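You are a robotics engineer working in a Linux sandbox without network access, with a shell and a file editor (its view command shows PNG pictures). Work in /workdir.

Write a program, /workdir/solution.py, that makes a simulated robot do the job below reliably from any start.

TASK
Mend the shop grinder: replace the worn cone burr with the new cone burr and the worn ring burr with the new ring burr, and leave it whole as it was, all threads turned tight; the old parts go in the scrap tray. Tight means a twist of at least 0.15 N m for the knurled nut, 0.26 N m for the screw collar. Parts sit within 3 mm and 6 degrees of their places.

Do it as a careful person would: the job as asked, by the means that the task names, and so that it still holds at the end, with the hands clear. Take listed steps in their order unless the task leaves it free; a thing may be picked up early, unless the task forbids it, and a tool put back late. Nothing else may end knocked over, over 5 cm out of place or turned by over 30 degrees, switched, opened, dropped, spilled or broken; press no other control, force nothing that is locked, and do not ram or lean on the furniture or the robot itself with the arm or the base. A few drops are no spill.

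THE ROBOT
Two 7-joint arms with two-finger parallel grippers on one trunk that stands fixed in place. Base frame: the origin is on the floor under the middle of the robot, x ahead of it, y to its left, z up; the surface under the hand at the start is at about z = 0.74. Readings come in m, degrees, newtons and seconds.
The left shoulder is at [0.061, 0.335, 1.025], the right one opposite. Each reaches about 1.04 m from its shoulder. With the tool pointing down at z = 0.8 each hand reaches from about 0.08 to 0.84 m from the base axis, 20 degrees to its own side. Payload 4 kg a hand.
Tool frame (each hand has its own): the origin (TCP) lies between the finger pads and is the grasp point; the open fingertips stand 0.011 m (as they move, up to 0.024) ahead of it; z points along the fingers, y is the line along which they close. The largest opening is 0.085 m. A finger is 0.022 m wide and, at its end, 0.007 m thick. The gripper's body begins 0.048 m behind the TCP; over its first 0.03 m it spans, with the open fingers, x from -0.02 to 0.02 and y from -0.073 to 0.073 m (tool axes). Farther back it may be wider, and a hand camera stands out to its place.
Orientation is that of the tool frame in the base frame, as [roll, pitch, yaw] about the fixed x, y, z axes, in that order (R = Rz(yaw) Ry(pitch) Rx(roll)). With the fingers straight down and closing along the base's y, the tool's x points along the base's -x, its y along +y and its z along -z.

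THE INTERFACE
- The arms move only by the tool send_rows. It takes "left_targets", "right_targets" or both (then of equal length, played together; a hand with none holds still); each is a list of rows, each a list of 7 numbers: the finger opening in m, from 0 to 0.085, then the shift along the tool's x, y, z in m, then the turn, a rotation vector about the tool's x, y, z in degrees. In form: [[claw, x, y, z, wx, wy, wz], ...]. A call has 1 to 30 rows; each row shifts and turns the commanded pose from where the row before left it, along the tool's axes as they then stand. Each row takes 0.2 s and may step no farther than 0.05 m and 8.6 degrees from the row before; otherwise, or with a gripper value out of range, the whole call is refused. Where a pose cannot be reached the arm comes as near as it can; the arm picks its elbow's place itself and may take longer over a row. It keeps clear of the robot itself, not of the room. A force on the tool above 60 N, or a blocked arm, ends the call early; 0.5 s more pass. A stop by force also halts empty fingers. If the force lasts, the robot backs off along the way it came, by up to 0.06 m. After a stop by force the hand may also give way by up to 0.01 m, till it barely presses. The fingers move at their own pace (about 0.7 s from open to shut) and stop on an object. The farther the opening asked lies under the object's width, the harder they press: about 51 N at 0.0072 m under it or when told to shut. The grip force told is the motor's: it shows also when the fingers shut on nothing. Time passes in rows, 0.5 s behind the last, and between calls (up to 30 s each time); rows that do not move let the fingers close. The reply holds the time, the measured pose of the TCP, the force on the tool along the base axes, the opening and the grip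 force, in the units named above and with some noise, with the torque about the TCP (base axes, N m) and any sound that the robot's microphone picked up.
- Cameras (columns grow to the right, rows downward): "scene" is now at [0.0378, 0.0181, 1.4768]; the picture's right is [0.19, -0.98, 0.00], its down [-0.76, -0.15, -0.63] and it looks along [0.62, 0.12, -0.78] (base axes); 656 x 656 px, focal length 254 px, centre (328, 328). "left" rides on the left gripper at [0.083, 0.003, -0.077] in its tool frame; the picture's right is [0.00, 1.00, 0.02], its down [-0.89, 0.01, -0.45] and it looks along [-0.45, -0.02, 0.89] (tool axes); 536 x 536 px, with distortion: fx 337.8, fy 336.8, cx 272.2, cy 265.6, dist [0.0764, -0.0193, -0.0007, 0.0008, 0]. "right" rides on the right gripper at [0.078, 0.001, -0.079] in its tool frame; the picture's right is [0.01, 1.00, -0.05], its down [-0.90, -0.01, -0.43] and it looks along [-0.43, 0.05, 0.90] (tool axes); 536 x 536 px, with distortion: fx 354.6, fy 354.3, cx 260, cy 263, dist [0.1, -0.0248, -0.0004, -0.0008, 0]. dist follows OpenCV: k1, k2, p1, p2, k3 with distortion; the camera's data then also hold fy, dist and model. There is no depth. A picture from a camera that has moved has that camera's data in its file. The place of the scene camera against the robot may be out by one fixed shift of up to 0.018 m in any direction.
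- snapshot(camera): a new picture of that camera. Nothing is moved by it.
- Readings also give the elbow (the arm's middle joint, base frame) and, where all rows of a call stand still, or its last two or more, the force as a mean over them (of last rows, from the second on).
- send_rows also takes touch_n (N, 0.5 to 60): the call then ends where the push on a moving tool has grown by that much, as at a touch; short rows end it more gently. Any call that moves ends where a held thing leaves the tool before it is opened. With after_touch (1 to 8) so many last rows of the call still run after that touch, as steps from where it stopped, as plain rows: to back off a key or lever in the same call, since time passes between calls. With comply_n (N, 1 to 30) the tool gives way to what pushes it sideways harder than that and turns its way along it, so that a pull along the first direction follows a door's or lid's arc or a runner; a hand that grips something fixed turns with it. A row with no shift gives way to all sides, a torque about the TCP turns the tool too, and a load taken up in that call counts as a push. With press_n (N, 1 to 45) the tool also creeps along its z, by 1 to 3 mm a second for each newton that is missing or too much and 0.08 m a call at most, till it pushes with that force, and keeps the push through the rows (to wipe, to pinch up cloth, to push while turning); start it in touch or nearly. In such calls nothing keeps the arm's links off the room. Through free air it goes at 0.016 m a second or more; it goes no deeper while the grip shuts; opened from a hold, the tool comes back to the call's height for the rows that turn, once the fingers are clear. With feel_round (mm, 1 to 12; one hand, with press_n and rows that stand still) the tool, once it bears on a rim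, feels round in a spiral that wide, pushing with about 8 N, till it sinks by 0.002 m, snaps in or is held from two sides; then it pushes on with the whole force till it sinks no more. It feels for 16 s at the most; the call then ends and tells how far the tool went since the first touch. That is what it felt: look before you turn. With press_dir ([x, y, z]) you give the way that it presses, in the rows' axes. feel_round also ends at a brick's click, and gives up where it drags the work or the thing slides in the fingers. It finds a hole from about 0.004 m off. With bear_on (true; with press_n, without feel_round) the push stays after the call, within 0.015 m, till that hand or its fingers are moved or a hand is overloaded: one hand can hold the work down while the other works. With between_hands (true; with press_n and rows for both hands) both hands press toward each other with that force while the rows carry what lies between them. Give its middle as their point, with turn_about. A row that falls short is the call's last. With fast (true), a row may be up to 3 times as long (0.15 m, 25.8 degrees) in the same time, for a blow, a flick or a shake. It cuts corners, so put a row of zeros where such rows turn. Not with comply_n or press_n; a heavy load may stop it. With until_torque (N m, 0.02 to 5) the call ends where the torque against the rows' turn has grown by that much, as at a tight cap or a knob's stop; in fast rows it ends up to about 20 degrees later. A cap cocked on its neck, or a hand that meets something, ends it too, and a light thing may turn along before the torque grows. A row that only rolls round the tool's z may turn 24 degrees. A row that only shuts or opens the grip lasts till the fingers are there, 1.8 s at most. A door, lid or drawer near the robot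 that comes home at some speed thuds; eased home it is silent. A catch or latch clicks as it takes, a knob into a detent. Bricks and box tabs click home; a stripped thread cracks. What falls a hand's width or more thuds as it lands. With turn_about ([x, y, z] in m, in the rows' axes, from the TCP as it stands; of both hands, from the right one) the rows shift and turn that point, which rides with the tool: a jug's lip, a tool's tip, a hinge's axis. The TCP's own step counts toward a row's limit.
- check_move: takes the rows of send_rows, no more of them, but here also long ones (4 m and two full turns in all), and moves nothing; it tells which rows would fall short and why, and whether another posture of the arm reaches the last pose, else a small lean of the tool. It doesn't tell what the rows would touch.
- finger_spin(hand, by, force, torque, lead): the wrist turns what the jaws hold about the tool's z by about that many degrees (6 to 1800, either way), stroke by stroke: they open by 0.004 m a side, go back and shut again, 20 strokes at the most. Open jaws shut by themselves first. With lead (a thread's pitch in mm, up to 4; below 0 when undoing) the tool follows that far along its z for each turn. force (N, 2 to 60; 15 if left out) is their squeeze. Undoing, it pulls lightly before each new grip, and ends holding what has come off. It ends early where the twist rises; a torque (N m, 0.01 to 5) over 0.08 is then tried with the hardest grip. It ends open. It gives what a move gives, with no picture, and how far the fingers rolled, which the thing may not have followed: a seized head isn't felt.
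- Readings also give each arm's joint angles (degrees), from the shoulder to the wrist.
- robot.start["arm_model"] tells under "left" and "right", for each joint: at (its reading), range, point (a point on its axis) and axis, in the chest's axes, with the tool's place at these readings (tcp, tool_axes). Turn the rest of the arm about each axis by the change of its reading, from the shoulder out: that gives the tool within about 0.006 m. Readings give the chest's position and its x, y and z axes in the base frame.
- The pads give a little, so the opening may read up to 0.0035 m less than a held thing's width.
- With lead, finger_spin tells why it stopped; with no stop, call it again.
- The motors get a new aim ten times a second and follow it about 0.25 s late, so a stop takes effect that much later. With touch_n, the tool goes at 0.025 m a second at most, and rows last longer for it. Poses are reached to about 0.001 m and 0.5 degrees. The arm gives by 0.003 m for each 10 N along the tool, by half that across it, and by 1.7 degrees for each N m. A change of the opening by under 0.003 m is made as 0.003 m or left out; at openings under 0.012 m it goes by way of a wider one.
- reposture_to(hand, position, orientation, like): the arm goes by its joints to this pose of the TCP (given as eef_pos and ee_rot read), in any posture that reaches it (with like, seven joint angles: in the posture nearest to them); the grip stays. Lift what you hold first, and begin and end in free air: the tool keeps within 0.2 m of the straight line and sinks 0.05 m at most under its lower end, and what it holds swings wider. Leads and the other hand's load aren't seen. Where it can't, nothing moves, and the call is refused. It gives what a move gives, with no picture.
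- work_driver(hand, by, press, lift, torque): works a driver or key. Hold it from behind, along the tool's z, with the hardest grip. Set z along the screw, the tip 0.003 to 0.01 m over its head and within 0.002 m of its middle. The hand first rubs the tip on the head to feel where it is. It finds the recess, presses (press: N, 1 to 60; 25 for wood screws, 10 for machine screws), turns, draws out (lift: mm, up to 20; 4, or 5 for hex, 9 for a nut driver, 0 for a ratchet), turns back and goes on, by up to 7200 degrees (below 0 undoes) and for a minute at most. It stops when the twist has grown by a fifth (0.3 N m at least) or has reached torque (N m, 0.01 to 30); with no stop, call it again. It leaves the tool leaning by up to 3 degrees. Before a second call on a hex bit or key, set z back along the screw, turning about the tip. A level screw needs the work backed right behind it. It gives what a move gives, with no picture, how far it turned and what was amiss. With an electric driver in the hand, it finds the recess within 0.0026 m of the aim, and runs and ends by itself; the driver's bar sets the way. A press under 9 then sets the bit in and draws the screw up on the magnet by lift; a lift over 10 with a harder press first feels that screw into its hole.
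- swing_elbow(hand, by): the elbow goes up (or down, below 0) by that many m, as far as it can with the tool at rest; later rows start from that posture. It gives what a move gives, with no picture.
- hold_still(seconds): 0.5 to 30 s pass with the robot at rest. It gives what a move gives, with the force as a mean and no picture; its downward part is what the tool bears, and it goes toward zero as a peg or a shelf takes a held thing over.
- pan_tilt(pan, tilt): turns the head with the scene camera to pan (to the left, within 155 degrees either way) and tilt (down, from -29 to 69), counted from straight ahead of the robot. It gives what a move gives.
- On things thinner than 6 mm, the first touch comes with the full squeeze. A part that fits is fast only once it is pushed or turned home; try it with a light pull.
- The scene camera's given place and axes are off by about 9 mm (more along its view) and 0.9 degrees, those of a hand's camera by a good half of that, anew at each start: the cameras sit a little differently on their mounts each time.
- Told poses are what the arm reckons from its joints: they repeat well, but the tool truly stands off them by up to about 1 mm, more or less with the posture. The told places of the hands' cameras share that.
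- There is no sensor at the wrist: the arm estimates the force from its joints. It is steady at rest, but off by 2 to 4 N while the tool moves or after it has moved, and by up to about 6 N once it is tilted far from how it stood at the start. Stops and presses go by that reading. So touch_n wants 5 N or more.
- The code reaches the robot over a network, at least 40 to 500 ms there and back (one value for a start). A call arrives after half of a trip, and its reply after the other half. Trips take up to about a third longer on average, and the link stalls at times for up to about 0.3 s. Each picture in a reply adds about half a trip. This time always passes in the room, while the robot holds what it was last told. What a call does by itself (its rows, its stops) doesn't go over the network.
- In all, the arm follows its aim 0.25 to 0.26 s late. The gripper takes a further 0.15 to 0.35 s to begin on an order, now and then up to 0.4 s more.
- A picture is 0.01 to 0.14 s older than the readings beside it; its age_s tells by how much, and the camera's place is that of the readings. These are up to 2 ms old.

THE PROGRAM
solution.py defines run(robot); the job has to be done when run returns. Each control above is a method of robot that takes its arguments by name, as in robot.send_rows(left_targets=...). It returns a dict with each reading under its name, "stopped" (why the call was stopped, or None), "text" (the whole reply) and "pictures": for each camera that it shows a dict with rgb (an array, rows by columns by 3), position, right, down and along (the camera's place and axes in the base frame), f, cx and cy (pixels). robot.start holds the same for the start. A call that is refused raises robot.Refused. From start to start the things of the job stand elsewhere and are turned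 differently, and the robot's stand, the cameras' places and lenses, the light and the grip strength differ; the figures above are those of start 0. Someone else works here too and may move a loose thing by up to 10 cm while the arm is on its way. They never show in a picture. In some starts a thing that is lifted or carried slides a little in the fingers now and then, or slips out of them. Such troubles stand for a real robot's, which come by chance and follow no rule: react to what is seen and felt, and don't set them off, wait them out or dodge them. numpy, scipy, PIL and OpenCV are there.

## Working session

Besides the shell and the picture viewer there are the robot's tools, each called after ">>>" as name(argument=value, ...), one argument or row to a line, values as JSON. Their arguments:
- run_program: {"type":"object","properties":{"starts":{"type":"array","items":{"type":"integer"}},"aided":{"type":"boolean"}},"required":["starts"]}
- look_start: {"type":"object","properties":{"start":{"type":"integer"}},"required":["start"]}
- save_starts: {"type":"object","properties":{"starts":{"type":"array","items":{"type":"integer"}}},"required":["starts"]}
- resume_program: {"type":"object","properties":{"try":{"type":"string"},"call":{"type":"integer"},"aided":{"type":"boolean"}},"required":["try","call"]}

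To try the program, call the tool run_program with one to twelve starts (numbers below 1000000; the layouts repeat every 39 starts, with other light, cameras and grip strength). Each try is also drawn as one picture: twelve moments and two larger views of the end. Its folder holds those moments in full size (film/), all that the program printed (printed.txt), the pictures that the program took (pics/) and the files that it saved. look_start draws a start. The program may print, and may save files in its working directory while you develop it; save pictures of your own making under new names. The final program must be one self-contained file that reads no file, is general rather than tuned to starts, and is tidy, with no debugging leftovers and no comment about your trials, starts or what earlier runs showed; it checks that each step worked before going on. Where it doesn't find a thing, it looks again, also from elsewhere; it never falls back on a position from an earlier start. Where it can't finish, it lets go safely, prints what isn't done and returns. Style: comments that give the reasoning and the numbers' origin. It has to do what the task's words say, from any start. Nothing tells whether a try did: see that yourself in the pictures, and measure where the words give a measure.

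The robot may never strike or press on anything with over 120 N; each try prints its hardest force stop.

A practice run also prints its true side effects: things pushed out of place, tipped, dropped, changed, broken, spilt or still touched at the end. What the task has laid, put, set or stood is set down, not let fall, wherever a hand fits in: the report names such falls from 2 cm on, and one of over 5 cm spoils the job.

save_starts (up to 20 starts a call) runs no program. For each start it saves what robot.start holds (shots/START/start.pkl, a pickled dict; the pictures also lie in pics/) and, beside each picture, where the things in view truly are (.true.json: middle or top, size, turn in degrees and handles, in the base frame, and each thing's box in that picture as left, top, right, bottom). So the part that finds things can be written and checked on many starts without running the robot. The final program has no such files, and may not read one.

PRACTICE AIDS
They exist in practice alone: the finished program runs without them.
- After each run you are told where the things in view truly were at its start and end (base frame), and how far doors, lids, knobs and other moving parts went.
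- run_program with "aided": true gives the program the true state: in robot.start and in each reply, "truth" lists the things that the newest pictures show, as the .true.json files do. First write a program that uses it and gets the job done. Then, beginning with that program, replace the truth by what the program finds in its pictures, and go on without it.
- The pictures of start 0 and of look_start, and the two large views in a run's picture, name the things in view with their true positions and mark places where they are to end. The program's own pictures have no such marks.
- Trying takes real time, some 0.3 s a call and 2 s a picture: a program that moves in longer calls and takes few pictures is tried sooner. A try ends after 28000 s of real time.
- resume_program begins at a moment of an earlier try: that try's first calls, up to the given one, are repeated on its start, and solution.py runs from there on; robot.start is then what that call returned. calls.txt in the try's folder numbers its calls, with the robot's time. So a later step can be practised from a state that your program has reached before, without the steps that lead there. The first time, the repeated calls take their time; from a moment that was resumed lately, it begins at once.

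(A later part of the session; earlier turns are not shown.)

>>> run_program(
  starts=[0,25,29,34],
  aided=true,
)

```text
start 0: the program ran to its end; ended at 1209 s after 660 calls; force stops 0; side effects: none; picture: runs/019_start0/film.png
truly, at the start (base frame, m): new cone burr middle [0.427, -0.076, 0.752], turned 128.0 degrees; new ring burr middle [0.537, -0.068, 0.751], turned 138.0 degrees; bean hopper middle [0.6, 0.106, 0.939], turned -98.0 degrees; hopper lid middle [0.6, 0.106, 0.992], turned -98.0 degrees; screw collar middle [0.6, 0.106, 0.88], turned -98.0 degrees; scrap tray top [0.73, 0.3, 0.743], turned -81.0 degrees; outlet gate middle [0.414, -0.195, 0.782], turned -134.0 degrees; slotted block middle [0.414, -0.195, 0.751], turned -134.0 degrees; white bush middle [0.523, -0.228, 0.753], turned -120.0 degrees
truly, at the end (base frame, m): bean hopper middle [0.599, 0.106, 0.939], turned -98.0 degrees; hopper lid middle [0.6, 0.106, 0.992], turned -98.0 degrees; screw collar middle [0.6, 0.106, 0.88], turned 88.0 degrees; worn cone burr middle [0.736, 0.263, 0.755], turned -82.0 degrees; worn ring burr middle [0.726, 0.321, 0.755], turned -76.0 degrees; scrap tray top [0.73, 0.3, 0.743], turned -81.0 degrees

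start 25: the program ran to its end; ended at 821 s after 446 calls; force stops 0; side effects: the hand isn't clear of gr spacer; picture: runs/019_start25/film.png
truly, at the start (base frame, m): new cone burr middle [0.579, 0.094, 0.752], turned 180.0 degrees; new ring burr middle [0.828, -0.118, 0.751], turned 38.0 degrees; bean hopper middle [0.681, 0.229, 0.95], turned -89.0 degrees; hopper lid middle [0.681, 0.229, 1.006], turned -89.0 degrees; screw collar middle [0.681, 0.229, 0.888], turned -89.0 degrees; scrap tray top [0.756, 0.44, 0.743], turned -101.0 degrees; outlet gate middle [0.608, -0.121, 0.783], turned -96.0 degrees; slotted block middle [0.608, -0.121, 0.751], turned -96.0 degrees
truly, at the end (base frame, m): new cone burr middle [0.681, 0.229, 0.874], turned -89.0 degrees; new ring burr middle [0.828, -0.118, 0.751], turned 38.0 degrees; spacer ring middle [0.681, 0.229, 0.891], turned 76.0 degrees; bean hopper middle [0.553, -0.026, 0.785], turned -116.0 degrees; finger guard middle [0.552, -0.025, 0.784], turned -116.0 degrees; hopper lid middle [0.578, 0.386, 0.756], turned -74.0 degrees; knurled nut middle [0.681, 0.229, 0.908], turned -60.0 degrees; screw collar middle [0.65, 0.095, 0.764], turned 19.0 degrees; worn cone burr middle [0.749, 0.404, 0.756], turned 1.0 degrees; worn ring burr middle [0.761, 0.462, 0.755], turned -69.0 degrees; scrap tray top [0.756, 0.44, 0.743], turned -101.0 degrees; tumbler middle [0.706, 0.004, 0.785], turned -92.0 degrees; scrap tray middle [0.756, 0.44, 0.754], turned -101.0 degrees; leaflet middle [1.0, 0.147, 0.877], turned -101.0 degrees; white bush middle [0.68, -0.085, 0.753], turned -125.0 degrees; outlet gate middle [0.608, -0.121, 0.783], turned -96.0 degrees
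The grinder is not mended: the nut does not get tight.

start 29: the program ran to its end; ended at 890 s after 447 calls; force stops 0; side effects: the hand isn't clear of gr spacer; picture: runs/019_start29/film.png
truly, at the start (base frame, m): new cone burr middle [0.559, 0.233, 0.762], turned -161.0 degrees; new ring burr middle [0.614, 0.108, 0.761], turned -112.0 degrees; bean hopper middle [0.641, 0.354, 0.953], turned -78.0 degrees; hopper lid middle [0.641, 0.354, 1.006], turned -78.0 degrees; screw collar middle [0.641, 0.354, 0.892], turned -78.0 degrees; scrap tray top [0.692, 0.545, 0.754], turned -87.0 degrees; outlet gate middle [0.568, -0.017, 0.792], turned -61.0 degrees; slotted block middle [0.568, -0.017, 0.761], turned -61.0 degrees
truly, at the end (base frame, m): new cone burr middle [0.642, 0.354, 0.88], turned -78.0 degrees; new ring burr middle [0.614, 0.108, 0.761], turned -112.0 degrees; spacer ring middle [0.641, 0.353, 0.896], turned -156.0 degrees; bean hopper middle [0.646, 0.211, 0.794], turned 8.0 degrees; finger guard middle [0.645, 0.211, 0.793], turned 7.0 degrees; hopper lid middle [0.547, 0.508, 0.766], turned -60.0 degrees; knurled nut middle [0.641, 0.354, 0.911], turned -88.0 degrees; screw collar middle [0.478, 0.407, 0.774], turned 66.0 degrees; worn cone burr middle [0.693, 0.509, 0.766], turned -64.0 degrees; worn ring burr middle [0.69, 0.567, 0.765], turned -60.0 degrees; scrap tray top [0.692, 0.545, 0.754], turned -87.0 degrees; tumbler middle [0.756, 0.209, 0.796], turned -83.0 degrees; scrap tray middle [0.692, 0.545, 0.764], turned -87.0 degrees; leaflet middle [1.02, 0.274, 0.888], turned -83.0 degrees; star knob middle [0.766, 0.02, 0.766], turned -126.0 degrees; outlet gate middle [0.568, -0.017, 0.792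], turned -61.0 degrees
The grinder is not mended: the nut does not get tight.

start 34: the program ran to its end; ended at 971 s after 493 calls; force stops 0; side effects: the hand isn't clear of gr cone; picture: runs/019_start34/film.png
truly, at the start (base frame, m): new cone burr middle [0.537, 0.381, 0.749], turned -137.0 degrees; new ring burr middle [0.586, 0.437, 0.748], turned -156.0 degrees; bean hopper middle [0.45, 0.47, 0.945], turned -55.0 degrees; hopper lid middle [0.45, 0.47, 1.0], turned -55.0 degrees; screw collar middle [0.45, 0.47, 0.883], turned -55.0 degrees; scrap tray top [0.423, 0.7, 0.741], turned -48.0 degrees; outlet gate middle [0.547, 0.134, 0.781], turned 5.0 degrees; slotted block middle [0.547, 0.134, 0.749], turned 5.0 degrees
truly, at the end (base frame, m): new cone burr middle [0.451, 0.47, 0.87], turned -55.0 degrees; new ring burr middle [0.586, 0.437, 0.748], turned -156.0 degrees; spacer ring middle [0.451, 0.47, 0.887], turned -47.0 degrees; bean hopper middle [0.559, 0.592, 0.782], turned 9.0 degrees; finger guard middle [0.559, 0.592, 0.781], turned 9.0 degrees; hopper lid middle [0.275, 0.532, 0.753], turned -32.0 degrees; knurled nut middle [0.45, 0.47, 0.902], turned 85.0 degrees; screw collar middle [0.459, 0.312, 0.762], turned -34.0 degrees; worn cone burr middle [0.45, 0.673, 0.753], turned -18.0 degrees; worn ring burr middle [0.409, 0.717, 0.752], turned -26.0 degrees; scrap tray top [0.423, 0.7, 0.741], turned -48.0 degrees; scrap tray middle [0.423, 0.7, 0.752], turned -48.0 degrees; white bush middle [0.655, 0.216, 0.75], turned -26.0 degrees; outlet gate middle [0.547, 0.134, 0.781], turned 5.0 degrees; slotted block middle [0.547, 0.134, 0.749], turned 5.0 degrees; leaflet middle [0.848, 0.541, 0.879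], turned -56.0 degrees
The grinder is not mended: the nut does not get tight.
```

```bash
cd /workdir; for s in 0 25; do echo "== $s"; grep -v "^  \|^travel\|^retrace\|^pull\|^grip\|^sighting\|^tray" runs/019_start$s/log.txt | cut -c1-170; done
```

```text
== 0
coarse [0.5963 0.1049] 0.58405113
first [0.5933 0.1079] 0.04783249
lid [0.599  0.1052 0.9735] 1.010351836529531 [ 0.0008  0.0034 -0.0062  0.0239 -0.3366  0.143 ] [np.float64(0.9166666666666666), np.float64(0.863013698630137), np.float64(
lid [0.5989 0.1053 0.974 ] 1.0071126802003594 [ 0.0004  0.0042 -0.0059  0.1955 -0.2286  0.0966] [np.float64(0.9027777777777778), np.float64(0.8493150684931506), np.float6
VS lid [0.5989 0.1053 0.974 ] [-1.1 -0.7 -2. ]
back [ 82. 172. 262. 352.]
back 352.5
VS new ring burr [ 0.534  -0.0688  0.7363] [-3.  -0.8 -3.7]
VS new cone burr [ 0.4245 -0.0778  0.7363] [-2.5 -1.8 -3.7]
INHAND lid 0.58 [-0.8   0.42  0.01] size 1.001 [0.65] hold [ 0.1 -0.2 40.8]
set lid True [ 1.1989 -0.3551  1.0844]
VS lid [0.5762 0.2829 0.7374] [-0.8 -0.1 -2.6]
scale 1.0071126802003594 1.0025167288326806 [0.5989 0.1053 0.7374]
INHAND hopper 0.15 [-0.26 -0.25 -0.  ] size 1.003 [0.14] hold [-0.2 47.9 85.7]
set hopper True [0.85   0.3756 0.5926]
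VS hopper [0.4715 0.239  0.7383] [-0.5 -0.  -1.7]
axis [-0.0879  0.3275  0.206 ] 1.0137828130365651 [np.float64(0.7777777777777778), np.float64(0.9814814814814815), np.float64(0.7777777777777778), np.float64(0.9351851851
perview [ 0.36 -0.08] [ 0.01 -0.09] [-0.31 -0.06] [-0.16  0.03]
stroke [ 45. 315.]
INHAND collar 0.58 [-0.26  0.34 -0.  ] size 0.995 [0.69] hold [ 0.1 -0.2 49.2]
set collar True [0.2956 0.4102 1.1954]
VS collar [0.4468 0.0237 0.7386] [-1.2  0.7 -1.4]
INHAND worn ring burr 0.53 [-0.37  0.42  0.  ] size 1.009 [0.51] hold [-0.1 -0.1 34.3]
set worn ring burr True [-0.0055 -0.1852  0.6911]
VS worn ring burr [0.7251 0.3212 0.7411] [-0.9  0.2 -1.9]
INHAND nut 0.74 [-0.11  0.08 -0.  ] size 0.994 [0.81] hold [-0.8  0.  28.8]
set nut True [ 0.1001 -0.022   0.6721]
VS nut [ 0.619  -0.0406  0.7381] [-1.   0.4 -1.9]
INHAND spacer 0.47 [-0.08  0.59  0.  ] size 0.985 [0.51] hold [-0.  -0.  26.6]
set spacer True [ 0.0065  0.0311 -0.5504]
VS spacer [ 0.599  -0.0888  0.7369] [-1.   0.2 -3.1]
INHAND worn cone burr 0.49 [-1.19  0.17  0.  ] size 1.003 [0.54] hold [-0.3 -0.  37.1]
set worn cone burr True [-0.0337 -0.5487  0.5893]
VS worn cone burr [0.7346 0.2628 0.741 ] [-1.4 -0.2 -2. ]
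inspect new cone burr 0.6442628073661278
inspect dz 0.9238529653932126 [np.float64(1.0), np.float64(0.4444444444444444)]
VS new cone burr [ 0.4254 -0.0762  0.7383] [-1.6 -0.2 -1.7]
slot [0.0068 0.0099] 37.5 -315.0
INHAND new cone burr 0.72 [-0.85  0.36 -0.  ] size 1.003 [0.74] hold [-0.2  0.  37.5]
INHAND new cone burr 0.65 [-0.35  0.43  0.  ] size 1.004 [0.71] hold [-0.2  0.  37.5]
seat new cone burr [0. 0. 0.] [0.2552 0.2466 0.3106]
VS new cone burr [0.5989 0.1056 0.8527] [-1.1  0.6 -2.3]
inspect spacer 0.8220600649967031
inspect dz 0.07697473831913548 [np.float64(0.8974358974358975), np.float64(0.8983050847457628)]
VS spacer [ 0.5984 -0.0888  0.7369] [-1.6  0.2 -3.1]
INHAND spacer 0.54 [-0.9   0.39 -0.01] size 0.985 [0.66] hold [-0.2  0.  26.4]
INHAND spacer 0.5 [-0.68  0.19 -0.  ] size 0.989 [0.63] hold [-0.2  0.  26.4]
seat spacer [0. 0. 0.] [ 0.8386 -0.4162  0.0003]
VS spacer [0.5989 0.1056 0.8768] [-1.1 -0.4 -2.2]
inspect nut 0.8377729628205768
inspect dz -0.12501976013590266 [np.float64(0.952755905511811), np.float64(0.8740157480314961)]
VS nut [ 0.6191 -0.0414  0.738 ] [-0.9 -0.4 -2. ]
INHAND nut 0.66 [0.13 0.31 0.  ] size 0.987 [0.83] hold [-0.1 -0.  29. ]
INHAND nut 0.72 [ 0.51  0.16 -0.  ] size 0.996 [0.81] hold [-0.1 -0.  29. ]
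seat nut [0. 0. 0.] [ 0.4728 -0.3081  0.4058]
turned nut 4.996767659081589
VS nut [0.5989 0.1056 0.8848] [-1.1 -0.4 -2.2]
inspect new ring burr 0.7264355545328861
inspect dz 0.1844811666883439 [np.float64(0.8611111111111112), np.float64(0.8425925925925926)]
VS new ring burr [ 0.5353 -0.0677  0.7376] [-1.7  0.3 -2.4]
INHAND new ring burr 0.67 [-0.82  0.51 -0.  ] size 0.997 [0.61] hold [-0.7  0.1 33.6]
INHAND new ring burr 0.67 [-1.27  0.07 -0.  ] size 0.999 [0.65] hold [-0.7  0.1 33.6]
seat new ring burr [0. 0. 0.] [0.5104 0.0185 0.1098]
VS new ring burr [0.5989 0.1056 0.8527] [-1.1 -0.4 -2.3]
inspect collar 0.7448642378643392
inspect dz -0.3199030517905266 [np.float64(0.8015873015873016), np.float64(0.8809523809523809)]
VS collar [0.4465 0.0234 0.7383] [-1.5  0.4 -1.7]
INHAND collar 0.56 [ 0.55  0.59 -0.  ] size 1.003 [0.55] hold [-0.2  0.1 49.6]
INHAND collar 0.64 [ 0.65 -0.26 -0.  ] size 1.005 [0.72] hold [-0.2  0.1 49.6]
seat collar [0. 0. 0.] [ 0.4814 -0.1764  1.004 ]
turned collar 6.061950614723048
VS collar [0.5989 0.1056 0.8537] [-1.1 -0.4 -2.3]
inspect hopper 0.6517978675870432
inspect dz 0.3235844878409777 [np.float64(0.5648148148148148), np.float64(0.6203703703703703)]
VS hopper [0.4709 0.2389 0.7387] [-1.1 -0.1 -1.3]
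INHAND hopper 0.2 [-0.49  0.72  0.  ] size 1.004 [0.27] hold [-0.1 47.8 85.4]
INHAND hopper 0.19 [-0.35  0.73 -0.  ] size 1.002 [0.21] hold [-0.1 47.8 85.4]
seat hopper [0. 0. 0.] [-0.4796  0.2763  0.2559]
VS hopper [0.5989 0.1056 0.8938] [-0.1 -0.4 -2.2]
inspect lid 0.7139016231780665
inspect dz 0.565392724734437 [np.float64(1.0), np.float64(0.8194444444444444)]
VS lid [0.5757 0.2825 0.738 ] [-1.3 -0.5 -2. ]
INHAND lid 0.49 [-0.4   0.41  0.  ] size 1.006 [0.69] hold [-0.3  0.  40.2]
INHAND lid 0.51 [0.03 0.48 0.  ] size 1.007 [0.51] hold [-0.3  0.  40.2]
seat lid [0. 0. 0.] [ 0.0359 -0.2994 -0.5926]
VS lid [0.5989 0.1056 0.974 ] [-1.1 -0.4 -2. ]
real 11:26:02 1179 cpu 14
== 25
coarse [0.667 0.233] 0.5758586
first [0.667 0.239] 0.05578518
lid [0.6815 0.2292 0.9906] 1.0697451332093848 [ 0.003   0.0014  0.0135  0.6778 -0.4105 -0.0304] [np.float64(0.9722222222222222), np.float64(0.7777777777777778), np.float6
lid [0.6813 0.2292 0.9902] 1.0645137034063006 [ 0.0031  0.001   0.0147  0.6087 -0.4669  0.147 ] [np.float64(0.9722222222222222), np.float64(0.6527777777777778), np.float6
VS lid [0.6813 0.2292 0.9902] [0.3 0.2 0.2]
back [  0.5  90.5 180.5 270.5]
back 1.0
VS new ring burr [ 0.8277 -0.1198  0.739 ] [-0.3 -1.8  0. ]
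VS new cone burr [0.5772 0.0932 0.739 ] [-1.8 -0.8  0. ]
INHAND lid 0.57 [-0.47  0.04 -0.  ] size 1.002 [0.49] hold [-1.6  0.  41.4]
set lid True [ 0.2869 -0.5903  0.648 ]
VS lid [0.5781 0.3867 0.7396] [0.1 0.7 0.6]
scale 1.0645137034063006 1.0618285680396893 [0.6813 0.2292 0.7396]
INHAND hopper 0.17 [-0.66  0.39  0.  ] size 1.001 [0.15] hold [ 0.6 50.6 89.4]
set hopper True [ 0.8089  0.0329 -0.3409]
VS hopper [ 0.5534 -0.0257  0.74  ] [0.4 0.3 1. ]
axis [ 0.2357  0.1995 -0.1862] 1.0693608855326469 [np.float64(1.0), np.float64(0.8981481481481481), np.float64(0.7592592592592593), np.float64(0.8888888888888888)]
perview [ 0.06 -0.04] [-0.07  0.02] [ 0.12 -0.33] [-0.15  0.09]
stroke [ 45. 315.]
INHAND collar 0.33 [-6.11  0.68  0.01] size 1.006 [0.26] hold [-0.2  0.1 54.4]
set collar True [ 0.2495 -0.1134 -3.7304]
VS collar [0.6498 0.0951 0.7359] [-0.2  0.1 -3.1]
INHAND worn ring burr 0.5 [-0.56  0.45 -0.  ] size 1.006 [0.41] hold [ 0.2  0.1 33.8]
set worn ring burr True [0.6853 0.4896 0.4104]
VS worn ring burr [0.761  0.462  0.7431] [-0.   0.   0.1]
INHAND nut 0.75 [-0.19  0.02  0.  ] size 0.989 [0.81] hold [ 0.7 -0.  29.4]
set nut True [ 0.5238 -0.3899  0.3892]
VS nut [0.5258 0.1388 0.74  ] [ 0.8 -0.2  1. ]
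INHAND spacer 0.44 [0.44 0.04 0.  ] size 0.976 [0.55] hold [-0.2  0.  26.4]
set spacer True [-0.0765 -0.1565 -0.5035]
VS spacer [0.5132 0.3031 0.7391] [0.2 0.1 0.1]
INHAND worn cone burr 0.53 [-1.11  0.06  0.01] size 1.0 [0.56] hold [ 0.3  0.  37.7]
set worn cone burr True [0.3083 0.0314 0.4106]
VS worn cone burr [0.7493 0.4038 0.7431] [ 0.3 -0.2  0.1]
inspect new cone burr 0.8561267277432814
inspect dz -0.06002208048405677 [np.float64(1.0), np.float64(1.0)]
VS new cone burr [0.5789 0.094  0.7396] [-0.1  0.   0.6]
slot [0.007  0.0099] 89.5 88.5
INHAND new cone burr 0.66 [-0.69 -0.21 -0.  ] size 0.999 [0.79] hold [-0.2 -0.  38.2]
INHAND new cone burr 0.59 [-0.5   0.21  0.  ] size 0.997 [0.75] hold [-0.2 -0.  38.2]
seat new cone burr [0. 0. 0.] [0.1189 0.1678 0.6889]
VS new cone burr [0.6816 0.2294 0.8618] [ 0.6  0.4 -0.2]
inspect spacer 0.7698842754579638
inspect dz -0.47635155290803866 [np.float64(0.8813559322033898), np.float64(0.923728813559322)]
VS spacer [0.5131 0.3023 0.7387] [ 0.1 -0.7 -0.3]
INHAND spacer 0.44 [-0.46  0.12  0.  ] size 0.972 [0.61] hold [-0.3  0.  27. ]
INHAND spacer 0.49 [-0.47  0.46  0.  ] size 0.985 [0.48] hold [-0.3  0.  27. ]
seat spacer [0. 0. 0.] [-0.3929 -0.076   0.3019]
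VS spacer [0.6816 0.2294 0.8872] [0.6 0.4 0.2]
inspect nut 0.7766051929502282
inspect dz -0.737306528870163 [np.float64(0.8203125), np.float64(0.9296875)]
VS nut [0.5255 0.1385 0.7393] [ 0.5 -0.5  0.3]
INHAND nut 0.77 [ 0.21  0.11 -0.  ] size 0.988 [0.78] hold [ 0.   0.1 29.1]
INHAND nut 0.72 [-0.1   0.13  0.  ] size 0.989 [0.81] hold [ 0.   0.1 29.1]
seat nut [0. 0. 0.] [-0.2441  0.3406  0.6006]
turned nut 0.5937472656283724
PRINT The grinder is not mended: the nut does not get tight.
real 11:26:13 742 cpu 13
```

```bash
cd /workdir && for s in 25 29 34; do echo "== $s"; tail -n 12 runs/019_start$s/log.txt | cut -c1-520; done
```

```text
== 25
  444 send n=13 c=34.0  t=811.4 p=[0.6814 0.2293 0.9282] r=[180.0 0.0 20.6] w=0.0345 g=0.0 F=[1.1 -0.4 1.1] T=[0.08 0.25 0.06] q3=10.5  
        = scrap tray [0.756, 0.44, 0.743] yaw -101.0 tilt None None
        = scrap tray [0.756, 0.44, 0.754] yaw -101.0 tilt 0 [0.739, 0.769]
  445 fing n= c= {'hand': 'left' 'by': 120 'force': 40 'torque': 0.35 'lead': 1.0} t=819.9 p=[0.6813 0.2296 0.9279] r=[-180.0 0.0 -99.4] w=0.0328 g=0.0 F=[0.8 -0.2 0.0] T=[0.09 0.31 -0.03] q3=-15.1  ['fingers rolled: 120.0' 'strokes: 2']
        = knurled nut [0.681, 0.229, 0.908] yaw -60.0 tilt 0 [0.899, 0.917]
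        = scrap tray [0.756, 0.44, 0.743] yaw -101.0 tilt None None
        = scrap tray [0.756, 0.44, 0.754] yaw -101.0 tilt 0 [0.739, 0.769]
  446 send n=1 c=37.7  t=820.9 p=[0.6813 0.2296 0.9279] r=[-180.0 0.0 -99.4] w=0.038 g=0.0 F=[0.8 -0.2 -0.1] T=[0.08 0.32 -0.04] q3=-15.1  
        = scrap tray [0.756, 0.44, 0.743] yaw -101.0 tilt None None
        = scrap tray [0.756, 0.44, 0.754] yaw -101.0 tilt 0 [0.739, 0.769]
PRINT The grinder is not mended: the nut does not get tight.
real 11:26:13 742 cpu 13
== 29
  445 send n=19 c=32.0  t=880.1 p=[0.6423 0.3533 0.9293] r=[179.8 0.0 31.8] w=0.0321 g=0.1 F=[0.1 -1.0 -0.7] T=[0.26 -0.09 0.1] q3=8.7  
        = scrap tray [0.692, 0.545, 0.754] yaw -87.0 tilt None None
        = scrap tray [0.692, 0.545, 0.764] yaw -87.0 tilt 0 [0.75, 0.778]
  446 fing n= c= {'hand': 'left' 'by': 120 'force': 40 'torque': 0.35 'lead': 1.0} t=888.7 p=[0.6419 0.3535 0.9295] r=[179.9 0.1 -88.2] w=0.0324 g=0.0 F=[-1.3 0.9 -1.2] T=[-0.03 -0.21 -0.05] q3=-19.5  ['fingers rolled: 120.0' 'strokes: 2']
        = knurled nut [0.641, 0.354, 0.911] yaw -88.0 tilt 0 [0.903, 0.92]
        = scrap tray [0.692, 0.545, 0.754] yaw -87.0 tilt None None
        = scrap tray [0.692, 0.545, 0.764] yaw -87.0 tilt 0 [0.75, 0.778]
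  447 send n=1 c=36.8  t=890.1 p=[0.6419 0.3535 0.9295] r=[179.9 0.1 -88.2] w=0.0373 g=0.0 F=[-1.3 0.9 -1.3] T=[-0.02 -0.23 -0.03] q3=-19.5  
        = scrap tray [0.692, 0.545, 0.754] yaw -87.0 tilt None None
        = scrap tray [0.692, 0.545, 0.764] yaw -87.0 tilt 0 [0.75, 0.778]
PRINT The grinder is not mended: the nut does not get tight.
real 11:26:13 851 cpu 13
== 34
  491 send n=10 c=32.5  t=961.0 p=[0.4509 0.4702 0.9212] r=[180.0 -0.1 49.3] w=0.0324 g=0.0 F=[-0.7 -0.2 -0.1] T=[-0.07 -0.12 -0.11] q3=13.7  
        = scrap tray [0.423, 0.7, 0.741] yaw -48.0 tilt None None
        = scrap tray [0.423, 0.7, 0.752] yaw -48.0 tilt 0 [0.737, 0.767]
  492 fing n= c= {'hand': 'left' 'by': 120 'force': 40 'torque': 0.35 'lead': 1.0} t=969.5 p=[0.4504 0.4693 0.9208] r=[-179.9 0.1 -70.7] w=0.0324 g=0.0 F=[-0.9 0.5 -1.7] T=[-0.01 -0.07 -0.04] q3=-14.4  ['fingers rolled: 120.0' 'strokes: 2']
        = knurled nut [0.45, 0.47, 0.902] yaw 85.0 tilt 0 [0.893, 0.911]
        = scrap tray [0.423, 0.7, 0.741] yaw -48.0 tilt None None
        = scrap tray [0.423, 0.7, 0.752] yaw -48.0 tilt 0 [0.737, 0.767]
  493 send n=1 c=37.4  t=970.8 p=[0.4504 0.4693 0.9208] r=[-179.9 0.1 -70.7] w=0.0375 g=0.1 F=[-1.0 0.5 -1.7] T=[-0.02 -0.09 -0.04] q3=-14.4  
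        = scrap tray [0.423, 0.7, 0.741] yaw -48.0 tilt None None
        = scrap tray [0.423, 0.7, 0.752] yaw -48.0 tilt 0 [0.737, 0.767]
PRINT The grinder is not mended: the nut does not get tight.
real 11:26:15 919 cpu 12
```

```bash
cd /workdir && cat > dev/lg.sh <<'EOF'
#!/bin/bash
# lg.sh run from-pattern nlines
grep -v "= scrap tray" runs/$1/log.txt | grep -m1 -A$3 -B${4:-0} -E "$2" | sed -e 's/stopped in row/ROW/; s/(left hand): the//; s/        =/ =/' | cut -c1-${W:-190}
EOF
chmod +x dev/lg.sh; dev/lg.sh 019_start25 "^seat nut" 5;  dev/lg.sh 019_start29 "^seat nut" 16 | grep -v grip; dev/lg.sh 019_start34 "^seat nut" 40 | grep "until\|turned"; dev/lg.sh 019_start0 "^seat nut" 48 | grep "until\|turned\|fing\|= knur"; dev/lg.sh 019_start25 "^INHAND collar" 0 22; grep "^pull" runs/019_start*/log.txt | awk '{printf "%.1f ", $2}'
```

```text
seat nut [0. 0. 0.] [-0.2441  0.3406  0.6006]
  442 send n=30 c=13.7 {'until_torque': 0.25} t=807.0 p=[0.6814 0.2295 0.9296] r=[-180.0 -0.2 -88.4] w=0.022 g=75.1 F=[1.9 0.5 1.3] T=[0.02 0.27 -0.07] q3=-12.0 ROW 27  torque grew by the am
 = knurled nut [0.681, 0.229, 0.908] yaw 60.0 tilt 0 [0.899, 0.917]
  443 send n=1 c=34.0  t=808.2 p=[0.6812 0.2298 0.9296] r=[-180.0 -0.2 -88.4] w=0.0345 g=0.1 F=[1.1 0.2 0.3] T=[0.05 0.31 -0.05] q3=-12.0  
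turned nut 0.5937472656283724
  444 send n=13 c=34.0  t=811.4 p=[0.6814 0.2293 0.9282] r=[180.0 0.0 20.6] w=0.0345 g=0.0 F=[1.1 -0.4 1.1] T=[0.08 0.25 0.06] q3=10.5  
seat nut [0. 0. 0.] [-0.2657  0.9319 -0.3009]
  442 send n=30 c=12.8 {'until_torque': 0.25} t=872.5 p=[0.6415 0.3525 0.931] r=[179.9 0.1 -108.9] w=0.02 g=36.6 F=[-0.3 0.7 1.9] T=[0.13 0.0 -0.04] q3=-24.4  
 = knurled nut [0.641, 0.354, 0.912] yaw 49.0 tilt 0 [0.903, 0.92]
  443 send n=3 c=12.8 {'until_torque': 0.25} t=874.0 p=[0.6414 0.3525 0.931] r=[179.9 0.1 -126.2] w=0.02 g=36.9 F=[0.5 1.4 0.5] T=[0.06 0.05 0.1] q3=-28.4 ROW 3  torque grew by the amount as
 = knurled nut [0.641, 0.354, 0.912] yaw 31.0 tilt 0 [0.903, 0.92]
  444 send n=1 c=32.0  t=875.5 p=[0.6413 0.3525 0.9308] r=[179.9 0.1 -126.1] w=0.0321 g=0.0 F=[-0.1 0.9 -0.7] T=[0.04 0.06 0.11] q3=-28.4  
turned nut 0.7303525797733501
  445 send n=19 c=32.0  t=880.1 p=[0.6423 0.3533 0.9293] r=[179.8 0.0 31.8] w=0.0321 g=0.1 F=[0.1 -1.0 -0.7] T=[0.26 -0.09 0.1] q3=8.7  
  446 fing n= c= {'hand': 'left' 'by': 120 'force': 40 'torque': 0.35 'lead': 1.0} t=888.7 p=[0.6419 0.3535 0.9295] r=[179.9 0.1 -88.2] w=0.0324 g=0.0 F=[-1.3 0.9 -1.2] T=[-0.03 -0.21 -0.05]
 = knurled nut [0.641, 0.354, 0.911] yaw -88.0 tilt 0 [0.903, 0.92]
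  447 send n=1 c=36.8  t=890.1 p=[0.6419 0.3535 0.9295] r=[179.9 0.1 -88.2] w=0.0373 g=0.0 F=[-1.3 0.9 -1.3] T=[-0.02 -0.23 -0.03] q3=-19.5  
PRINT The grinder is not mended: the nut does not get tight.
real 11:26:13 851 cpu 13
  465 send n=30 c=13.4 {'until_torque': 0.25} t=883.9 p=[0.4503 0.469 0.925] r=[-179.9 -0.1 -91.2] w=0.0205 g=68.9 F=[0.3 -1.2 4.4] T=[-0.43 0.06 -0.14] q3=-20.8  
  466 send n=3 c=13.4 {'until_torque': 0.25} t=885.2 p=[0.4499 0.4691 0.9249] r=[-179.9 -0.1 -115.9] w=0.0205 g=68.9 F=[-0.6 -0.5 3.0] T=[-0.34 -0.03 -0.11] q3=-26.9  
  471 send n=30 c=13.4 {'until_torque': 0.25} t=903.7 p=[0.4503 0.4708 0.9227] r=[179.9 -0.1 -91.0] w=0.0205 g=68.8 F=[-2.7 2.6 -0.7] T=[-0.27 -0.05 -0.12] q3=-20.2  
  472 send n=3 c=13.4 {'until_torque': 0.25} t=905.0 p=[0.4506 0.4707 0.9227] r=[179.9 -0.1 -115.5] w=0.0205 g=68.3 F=[-1.2 3.1 -0.7] T=[-0.54 0.09 -0.22] q3=-26.2  
  477 send n=30 c=13.4 {'until_torque': 0.25} t=923.1 p=[0.4502 0.4708 0.9224] r=[180.0 0.0 -91.2] w=0.0205 g=68.2 F=[-1.0 -0.6 0.4] T=[0.26 0.28 -0.03] q3=-19.8  
  478 send n=3 c=13.4 {'until_torque': 0.25} t=924.4 p=[0.4505 0.4707 0.9223] r=[-180.0 0.1 -115.8] w=0.0205 g=68.6 F=[-1.0 0.4 0.2] T=[0.05 0.03 -0.13] q3=-25.8  
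  483 send n=30 c=13.4 {'until_torque': 0.25} t=942.4 p=[0.4501 0.47 0.9216] r=[180.0 0.1 -91.4] w=0.0205 g=68.4 F=[0.1 -0.6 0.1] T=[0.1 -0.13 -0.01] q3=-19.6  
  484 send n=3 c=13.4 {'until_torque': 0.25} t=943.7 p=[0.4501 0.47 0.9215] r=[-180.0 0.1 -115.6] w=0.0205 g=68.9 F=[-0.3 -0.7 -1.0] T=[-0.12 0.06 -0.24] q3=-25.6  
  489 send n=30 c=13.4 {'until_torque': 0.25} t=957.0 p=[0.4502 0.4698 0.9215] r=[179.9 0.3 131.1] w=0.0205 g=69.0 F=[-0.5 0.9 0.3] T=[-0.13 -0.08 -0.18] q3=33.4 ROW 4  torque grew by the am
  444 send n=30 c=12.5 {'until_torque': 0.25} t=753.6 p=[0.5992 0.1058 0.9182] r=[179.9 -0.2 -133.5] w=0.0195 g=50.8 F=[-1.6 -1.6 1.5] T=[0.11 -0.22 -0.14] q3=-17.0  
 = knurled nut [0.6, 0.106, 0.899] yaw 114.0 tilt 0 [0.891, 0.907]
  445 send n=3 c=12.5 {'until_torque': 0.25} t=754.7 p=[0.5992 0.1057 0.9181] r=[-180.0 -0.3 -158.0] w=0.0195 g=50.7 F=[-0.2 -1.3 2.2] T=[-0.06 -0.16 -0.03] q3=-23.0  
 = knurled nut [0.6, 0.106, 0.899] yaw 90.0 tilt 0 [0.891, 0.907]
 = knurled nut [0.6, 0.106, 0.899] yaw 89.0 tilt 0 [0.891, 0.907]
  450 send n=30 c=12.5 {'until_torque': 0.25} t=772.0 p=[0.5984 0.1049 0.9166] r=[-179.9 -0.3 -133.6] w=0.0195 g=50.7 F=[-2.5 -3.3 -0.3] T=[0.17 -0.22 -0.11] q3=-17.2  
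 = knurled nut [0.6, 0.106, 0.898] yaw -156.0 tilt 0 [0.89, 0.907]
  451 send n=3 c=12.5 {'until_torque': 0.25} t=773.2 p=[0.5983 0.1052 0.9166] r=[-179.9 -0.3 -157.9] w=0.0195 g=50.8 F=[-2.6 -3.2 -0.9] T=[0.18 0.0 -0.11] q3=-21.3  
 = knurled nut [0.6, 0.106, 0.898] yaw 180.0 tilt 0 [0.89, 0.907]
 = knurled nut [0.6, 0.106, 0.898] yaw 179.0 tilt 0 [0.89, 0.907]
 = knurled nut [0.6, 0.106, 0.898] yaw 180.0 tilt 0 [0.89, 0.907]
  456 send n=30 c=12.5 {'until_torque': 0.25} t=790.5 p=[0.5987 0.1053 0.9154] r=[-180.0 -0.3 -133.6] w=0.0195 g=50.3 F=[0.8 -2.2 0.0] T=[-0.05 -0.17 -0.08] q3=-15.4  
 = knurled nut [0.6, 0.106, 0.898] yaw -66.0 tilt 0 [0.889, 0.906]
  457 send n=3 c=12.5 {'until_torque': 0.25} t=791.7 p=[0.5985 0.1055 0.9153] r=[-179.9 -0.3 -158.0] w=0.0195 g=50.7 F=[0.3 -2.6 0.6] T=[-0.06 -0.13 -0.04] q3=-21.5  
 = knurled nut [0.6, 0.106, 0.898] yaw -90.0 tilt 0 [0.889, 0.906]
 = knurled nut [0.6, 0.106, 0.898] yaw -91.0 tilt 0 [0.889, 0.906]
  462 send n=30 c=12.5 {'until_torque': 0.25} t=809.5 p=[0.5986 0.1054 0.9151] r=[-179.9 -0.1 -133.7] w=0.0195 g=51.6 F=[1.4 -2.1 -0.4] T=[0.01 -0.12 -0.09] q3=-15.5  
 = knurled nut [0.6, 0.106, 0.897] yaw 24.0 tilt 0 [0.889, 0.905]
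  463 send n=3 c=12.5 {'until_torque': 0.25} t=810.6 p=[0.5984 0.1056 0.915] r=[-179.9 -0.2 -158.2] w=0.0195 g=51.3 F=[1.4 -2.9 0.0] T=[0.03 -0.03 0.01] q3=-21.6  
 = knurled nut [0.6, 0.106, 0.897] yaw -1.0 tilt 0 [0.889, 0.905]
  468 send n=30 c=12.5 {'until_torque': 0.25} t=827.8 p=[0.5988 0.1053 0.9144] r=[-179.9 0.0 -133.3] w=0.0195 g=50.6 F=[0.5 -2.4 -0.4] T=[-0.02 -0.25 -0.07] q3=-17.0  
 = knurled nut [0.6, 0.106, 0.896] yaw 114.0 tilt 0 [0.888, 0.905]
  469 send n=3 c=12.5 {'until_torque': 0.25} t=829.0 p=[0.5987 0.1054 0.9143] r=[-179.9 0.0 -158.1] w=0.0195 g=50.6 F=[-0.1 -3.0 -0.2] T=[0.11 -0.27 -0.01] q3=-21.5  
 = knurled nut [0.6, 0.106, 0.896] yaw 89.0 tilt 0 [0.888, 0.904]
  163 send n=3 c=46.5  t=305.8 p=[0.6814 0.2294 0.9181] r=[-179.9 0.1 125.4] w=0.054 g=75.5 F=[1.6 -0.9 -7.2] T=[0.11 0.06 0.11] q3=40.2  
pull 0.0
  164 send n=1 c=46.5  t=306.6 p=[0.6814 0.2294 0.9181] r=[-179.9 0.1 125.4] w=0.054 g=75.5 F=[0.0 -2.6 0.7] T=[0.16 0.21 0.14] q3=40.2  
  165 send n=1 c=66.0  t=308.0 p=[0.681 0.2298 0.9176] r=[-179.9 0.1 125.4] w=0.0668 g=0.1 F=[-0.3 0.2 0.5] T=[0.04 -0.03 0.11] q3=40.2  
  166 send n=30 c=66.0  t=314.6 p=[0.681 0.2295 0.9175] r=[-180.0 -0.1 -120.1] w=0.0668 g=0.0 F=[0.1 0.7 -0.5] T=[0.09 0.07 0.12] q3=-12.2  
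  167 send n=3 c=66.0  t=315.9 p=[0.6809 0.2294 0.918] r=[-179.9 -0.1 -144.6] w=0.0668 g=0.2 F=[0.8 -0.3 -0.1] T=[0.21 0.03 0.03] q3=-17.6  
  168 send n=1 c=46.5  t=318.0 p=[0.6812 0.2294 0.9182] r=[-179.9 -0.1 -144.6] w=0.054 g=75.3 F=[0.6 -0.1 2.4] T=[0.2 0.03 0.04] q3=-17.6  
grip collar -0.5
  169 send n=30 c=46.5  t=324.6 p=[0.6812 0.2295 0.9186] r=[-180.0 0.0 101.0] w=0.054 g=75.0 F=[0.3 0.1 0.5] T=[0.12 0.06 0.09] q3=34.9  
 = screw collar [0.681, 0.229, 0.893] yaw -113.0 tilt 0 [0.867, 0.918]
  170 send n=3 c=46.5  t=325.8 p=[0.681 0.2295 0.9185] r=[-180.0 0.1 125.6] w=0.054 g=75.8 F=[-0.4 0.3 -0.2] T=[0.1 0.03 -0.15] q3=39.4  
 = screw collar [0.681, 0.229, 0.893] yaw -88.0 tilt 0 [0.867, 0.918]
  171 send n=3 c=46.5  t=327.1 p=[0.6818 0.2295 0.923] r=[180.0 0.1 125.4] w=0.054 g=76.1 F=[-0.1 0.2 -1.1] T=[0.15 0.04 0.01] q3=39.4  
 = screw collar [0.682, 0.229, 0.897] yaw -88.0 tilt 0 [0.872, 0.923]
pull 4.5000000000000595
  172 send n=5 c=46.5 {'touch_n': 6} t=328.7 p=[0.6813 0.2303 0.929] r=[180.0 0.1 125.4] w=0.054 g=75.6 F=[0.2 0.5 -1.2] T=[-0.06 0.21 -0.08] q3=39.5  
 = screw collar [0.681, 0.23, 0.903] yaw -88.0 tilt 0 [0.878, 0.929]
  173 send n=5 c=46.5  t=331.1 p=[0.6812 0.2298 0.9516] r=[180.0 0.1 125.4] w=0.054 g=75.7 F=[0.0 0.5 -1.0] T=[0.01 0.12 -0.01] q3=39.6  
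 = screw collar [0.681, 0.229, 0.926] yaw -88.0 tilt 0 [0.9, 0.951]
  174 send n=1 c=46.5  t=331.9 p=[0.6812 0.2298 0.9519] r=[180.0 0.1 125.4] w=0.054 g=76.0 F=[0.1 0.4 -0.9] T=[0.02 0.12 0.0] q3=39.6  
 = screw collar [0.681, 0.229, 0.926] yaw -88.0 tilt 0 [0.901, 0.952]
  175 snapshot {'camera': 'left'}
INHAND collar 0.33 [-6.11  0.68  0.01] size 1.006 [0.26] hold [-0.2  0.1 54.4]
0.0 0.0 0.0 0.0 0.0 0.0 0.0 0.1 4.6 0.0 0.0 0.1 0.0 0.1 0.0 4.7 0.1 0.0 0.0 0.0 0.0 0.1 0.0 4.5 0.0 0.0 0.1 0.0 0.0 0.0 0.0 5.7 0.1 0.0 0.0 0.0 0.0 0.0 0.0 0.0 5.6 0.0 0.0 0.0 0.0 0.1 0.0 5.2 0.1 0.1 0.1 0.1 0.0 0.0 0.0 0.0 0.0 4.0 0.0 0.0 0.0 0.0 0.0 0.1 0.0 0.0 4.5 
```

```bash
cd /workdir && W=330 dev/lg.sh 019_start0 "^turned nut" 7 4; W=330 dev/lg.sh 019_start0 "^turned collar" 7 4;  grep "= screw collar\|= knurled" runs/019_start0/log.txt | tail -n 4; cut -c1-210 runs/013_start0/log.txt | head -42
```

```text
  480 send n=30 c=12.5 {'until_torque': 0.25} t=863.5 p=[0.599 0.1056 0.9132] r=[180.0 -0.1 -66.9] w=0.0195 g=50.5 F=[0.1 -0.7 0.8] T=[0.01 0.04 -0.29] q3=0.1 ROW 23  torque grew by the amount asked; th 
 = knurled nut [0.6, 0.106, 0.895] yaw 0.0 tilt 0 [0.887, 0.903]
  481 send n=1 c=31.5  t=864.6 p=[0.599 0.1056 0.9132] r=[180.0 -0.1 -66.4] w=0.0315 g=0.0 F=[0.2 -0.9 0.7] T=[0.05 0.06 -0.06] q3=0.2  
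 = knurled nut [0.6, 0.106, 0.895] yaw 1.0 tilt 0 [0.887, 0.903]
turned nut 4.996767659081589
  482 send n=9 c=31.5  t=867.0 p=[0.5987 0.105 0.9133] r=[-179.9 0.0 7.4] w=0.0315 g=0.0 F=[-1.9 -0.2 -0.4] T=[0.08 -0.34 -0.08] q3=17.1  
  483 fing n= c= {'hand': 'left' 'by': 120 'force': 40 'torque': 0.35 'lead': 1.0} t=881.2 p=[0.5997 0.1054 0.9128] r=[180.0 0.0 -24.1] w=0.0315 g=0.1 F=[-0.2 -0.8 -0.4] T=[0.17 0.01 -0.1] q3=8.8 the twist at the wrist rose to the torque asked for ['fingers rolled: 30.0' 'strokes: 2' 'stopped: the twist at the wrist rose to the 
 = knurled nut [0.6, 0.106, 0.895] yaw -2.0 tilt 0 [0.887, 0.903]
  484 send n=1 c=36.5  t=882.4 p=[0.5997 0.1054 0.9129] r=[180.0 0.0 -24.1] w=0.0369 g=0.0 F=[-0.2 -0.8 -0.3] T=[0.17 0.01 -0.11] q3=8.8  
  485 send n=4 c=36.5  t=883.7 p=[0.5995 0.1056 0.9503] r=[180.0 -0.1 -24.1] w=0.0369 g=0.0 F=[-0.1 -0.1 -0.9] T=[0.04 -0.06 0.06] q3=8.9  
VS nut [0.5989 0.1056 0.8848] [-1.1 -0.4 -2.2]
travel [ 0.534  -0.0688  0.8274] 135.0 0.0 level 0.213
grip collar -0.7
  593 send n=30 c=43.4 {'until_torque': 0.25} t=1116.2 p=[0.5992 0.1058 0.9039] r=[-179.9 0.2 89.6] w=0.0507 g=44.6 F=[-1.5 -0.2 -0.2] T=[0.08 -0.33 -0.38] q3=34.0 ROW 5  torque grew by the amount asked; the 
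 = screw collar [0.6, 0.106, 0.88] yaw 101.0 tilt 0 [0.856, 0.904]
  594 send n=1 c=62.7  t=1117.3 p=[0.5992 0.1058 0.9039] r=[-179.9 0.2 90.1] w=0.0627 g=0.0 F=[-1.6 -0.6 -1.0] T=[-0.01 -0.28 -0.05] q3=34.1  
turned collar 6.061950614723048
  595 send n=10 c=62.7  t=1119.9 p=[0.599 0.1052 0.9028] r=[-180.0 0.0 7.2] w=0.0627 g=0.0 F=[-0.5 0.1 1.1] T=[-0.04 -0.08 0.09] q3=13.7  
  596 fing n= c= {'hand': 'left' 'by': 120 'force': 40 'torque': 0.5 'lead': 0.75} t=1133.4 p=[0.5992 0.1055 0.9032] r=[-180.0 0.0 -11.0] w=0.0648 g=0.0 F=[-1.0 -0.2 -0.2] T=[0.07 -0.19 0.02] q3=9.0 the twist at the wrist rose to the torque asked for ['fingers rolled: 1.0' 'strokes: 2' 'stopped: the twist at the wrist rose to th
 = screw collar [0.6, 0.106, 0.88] yaw 88.0 tilt 0 [0.856, 0.904]
  597 send n=1 c=67.4  t=1134.7 p=[0.5992 0.1055 0.9032] r=[-180.0 0.0 -11.0] w=0.0681 g=0.1 F=[-1.0 -0.1 -0.2] T=[0.06 -0.18 0.03] q3=9.0  
  598 send n=5 c=67.4  t=1136.2 p=[0.5988 0.1061 0.9477] r=[-180.0 0.0 -11.0] w=0.0681 g=0.0 F=[-0.3 -0.2 -0.5] T=[0.16 -0.07 -0.07] q3=9.0  
VS collar [0.5989 0.1056 0.8537] [-1.1 -0.4 -2.3]
travel [0.4715 0.239  0.8896] 225.0 0.0 level 0.21
        = screw collar [0.6, 0.106, 0.88] yaw 124.0 tilt 0 [0.856, 0.904]
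        = screw collar [0.6, 0.106, 0.88] yaw 123.0 tilt 0 [0.856, 0.904]
        = screw collar [0.6, 0.106, 0.88] yaw 101.0 tilt 0 [0.856, 0.904]
        = screw collar [0.6, 0.106, 0.88] yaw 88.0 tilt 0 [0.856, 0.904]
----
start 699.9 yaw 255.0 cmd 255.0 0.0213 42.1 Tz -0.23 nut 161.0 ['taken']
open 701.1 yaw 255.5 cmd 255.0 0.0327 0.0 Tz -0.12 nut 161.0 
back 702.5 yaw 285.5 cmd 285.0 0.0327 0.0 Tz -0.09 nut 161.0 
fwd 703.4 yaw 276.2 cmd 276.0 0.0327 0.0 Tz -0.14 nut 161.0 
shut 704.8 yaw 276.2 cmd 276.0 0.0201 50.7 Tz -0.17 nut 161.0 
3 705.6 yaw 273.5 cmd 273.0 0.0195 51.1 Tz 0.01 nut 160.0 
3 706.4 yaw 270.9 cmd 270.0 0.0195 50.9 Tz 0.23 nut 159.0 
3 707.2 yaw 268.4 cmd 267.0 0.0201 50.6 Tz 0.36 nut 159.0 
3 707.9 yaw 265.3 cmd 264.0 0.0204 50.7 Tz 0.4 nut 159.0 
3 708.7 yaw 262.4 cmd 261.0 0.0207 50.4 Tz 0.45 nut 159.0 
3 709.5 yaw 259.1 cmd 258.0 0.0207 50.4 Tz 0.37 nut 159.0 
8 710.2 yaw 250.9 cmd 250.0 0.0213 50.4 Tz 0.23 nut 159.0 
8 711.0 yaw 242.7 cmd 242.0 0.0213 50.5 Tz 0.01 nut 159.0 
8 711.8 yaw 234.1 cmd 234.0 0.0204 50.6 Tz -0.23 nut 159.0 
until 0.3 714.1 yaw 225.9 cmd 225.9 0.0195 51.1 Tz -0.13 nut 159.0 ['stopped in row 5 (left hand): the torque grew by the amount asked; the commanded pose is now the measured one']
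until 0.5 715.2 yaw 223.9 cmd 223.9 0.0201 51.2 Tz 0.0 nut 159.0 ['stopped in row 3 (left hand): the torque grew by the amount asked; the commanded pose is now the measured one']
until 0.8 720.6 yaw 183.7 cmd 183.9 0.0195 50.9 Tz 0.04 nut 160.0 
open 721.8 yaw 183.7 cmd 183.9 0.0327 0.1 Tz -0.06 nut 160.0 
spin 0.25 734.2 yaw 179.4 cmd 179.4 0.0297 0.0 Tz -0.08 nut 159.0 ['fingers rolled: 2.0', 'strokes: 2', 'stopped: the twist at the wrist rose to the torque asked for']
spin 0.4 746.6 yaw 177.7 cmd 177.7 0.03 0.1 Tz -0.14 nut 159.0 ['fingers rolled: 2.0', 'strokes: 2', 'stopped: the twist at the wrist rose to the torque asked for']
spin 0.8 755.0 yaw 87.8 cmd 87.8 0.0309 0.0 Tz -0.08 nut 159.0 ['fingers rolled: 90.0', 'strokes: 2']
shut 756.4 yaw 87.9 cmd 87.8 0.0201 50.4 Tz 0.01 nut 159.0 
-2 757.1 yaw 89.8 cmd 89.8 0.0201 51.1 Tz -0.15 nut 159.0 
-2 757.9 yaw 91.7 cmd 91.8 0.0195 50.7 Tz -0.14 nut 160.0 
-2 758.6 yaw 93.6 cmd 93.8 0.0195 50.9 Tz -0.16 nut 162.0 
-2 759.4 yaw 95.7 cmd 95.8 0.0195 50.8 Tz -0.13 nut 164.0 
-2 760.2 yaw 97.6 cmd 97.8 0.0195 51.0 Tz -0.12 nut 166.0 
-2 760.9 yaw 99.6 cmd 99.8 0.0195 50.4 Tz -0.18 nut 168.0 
-2 761.7 yaw 101.6 cmd 101.8 0.0195 50.8 Tz -0.14 nut 170.0 
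-2 762.5 yaw 103.6 cmd 103.8 0.0195 50.8 Tz -0.11 nut 172.0 
undo 764.6 yaw 163.5 cmd 163.8 0.0195 50.8 Tz -0.01 nut -128.0 
```

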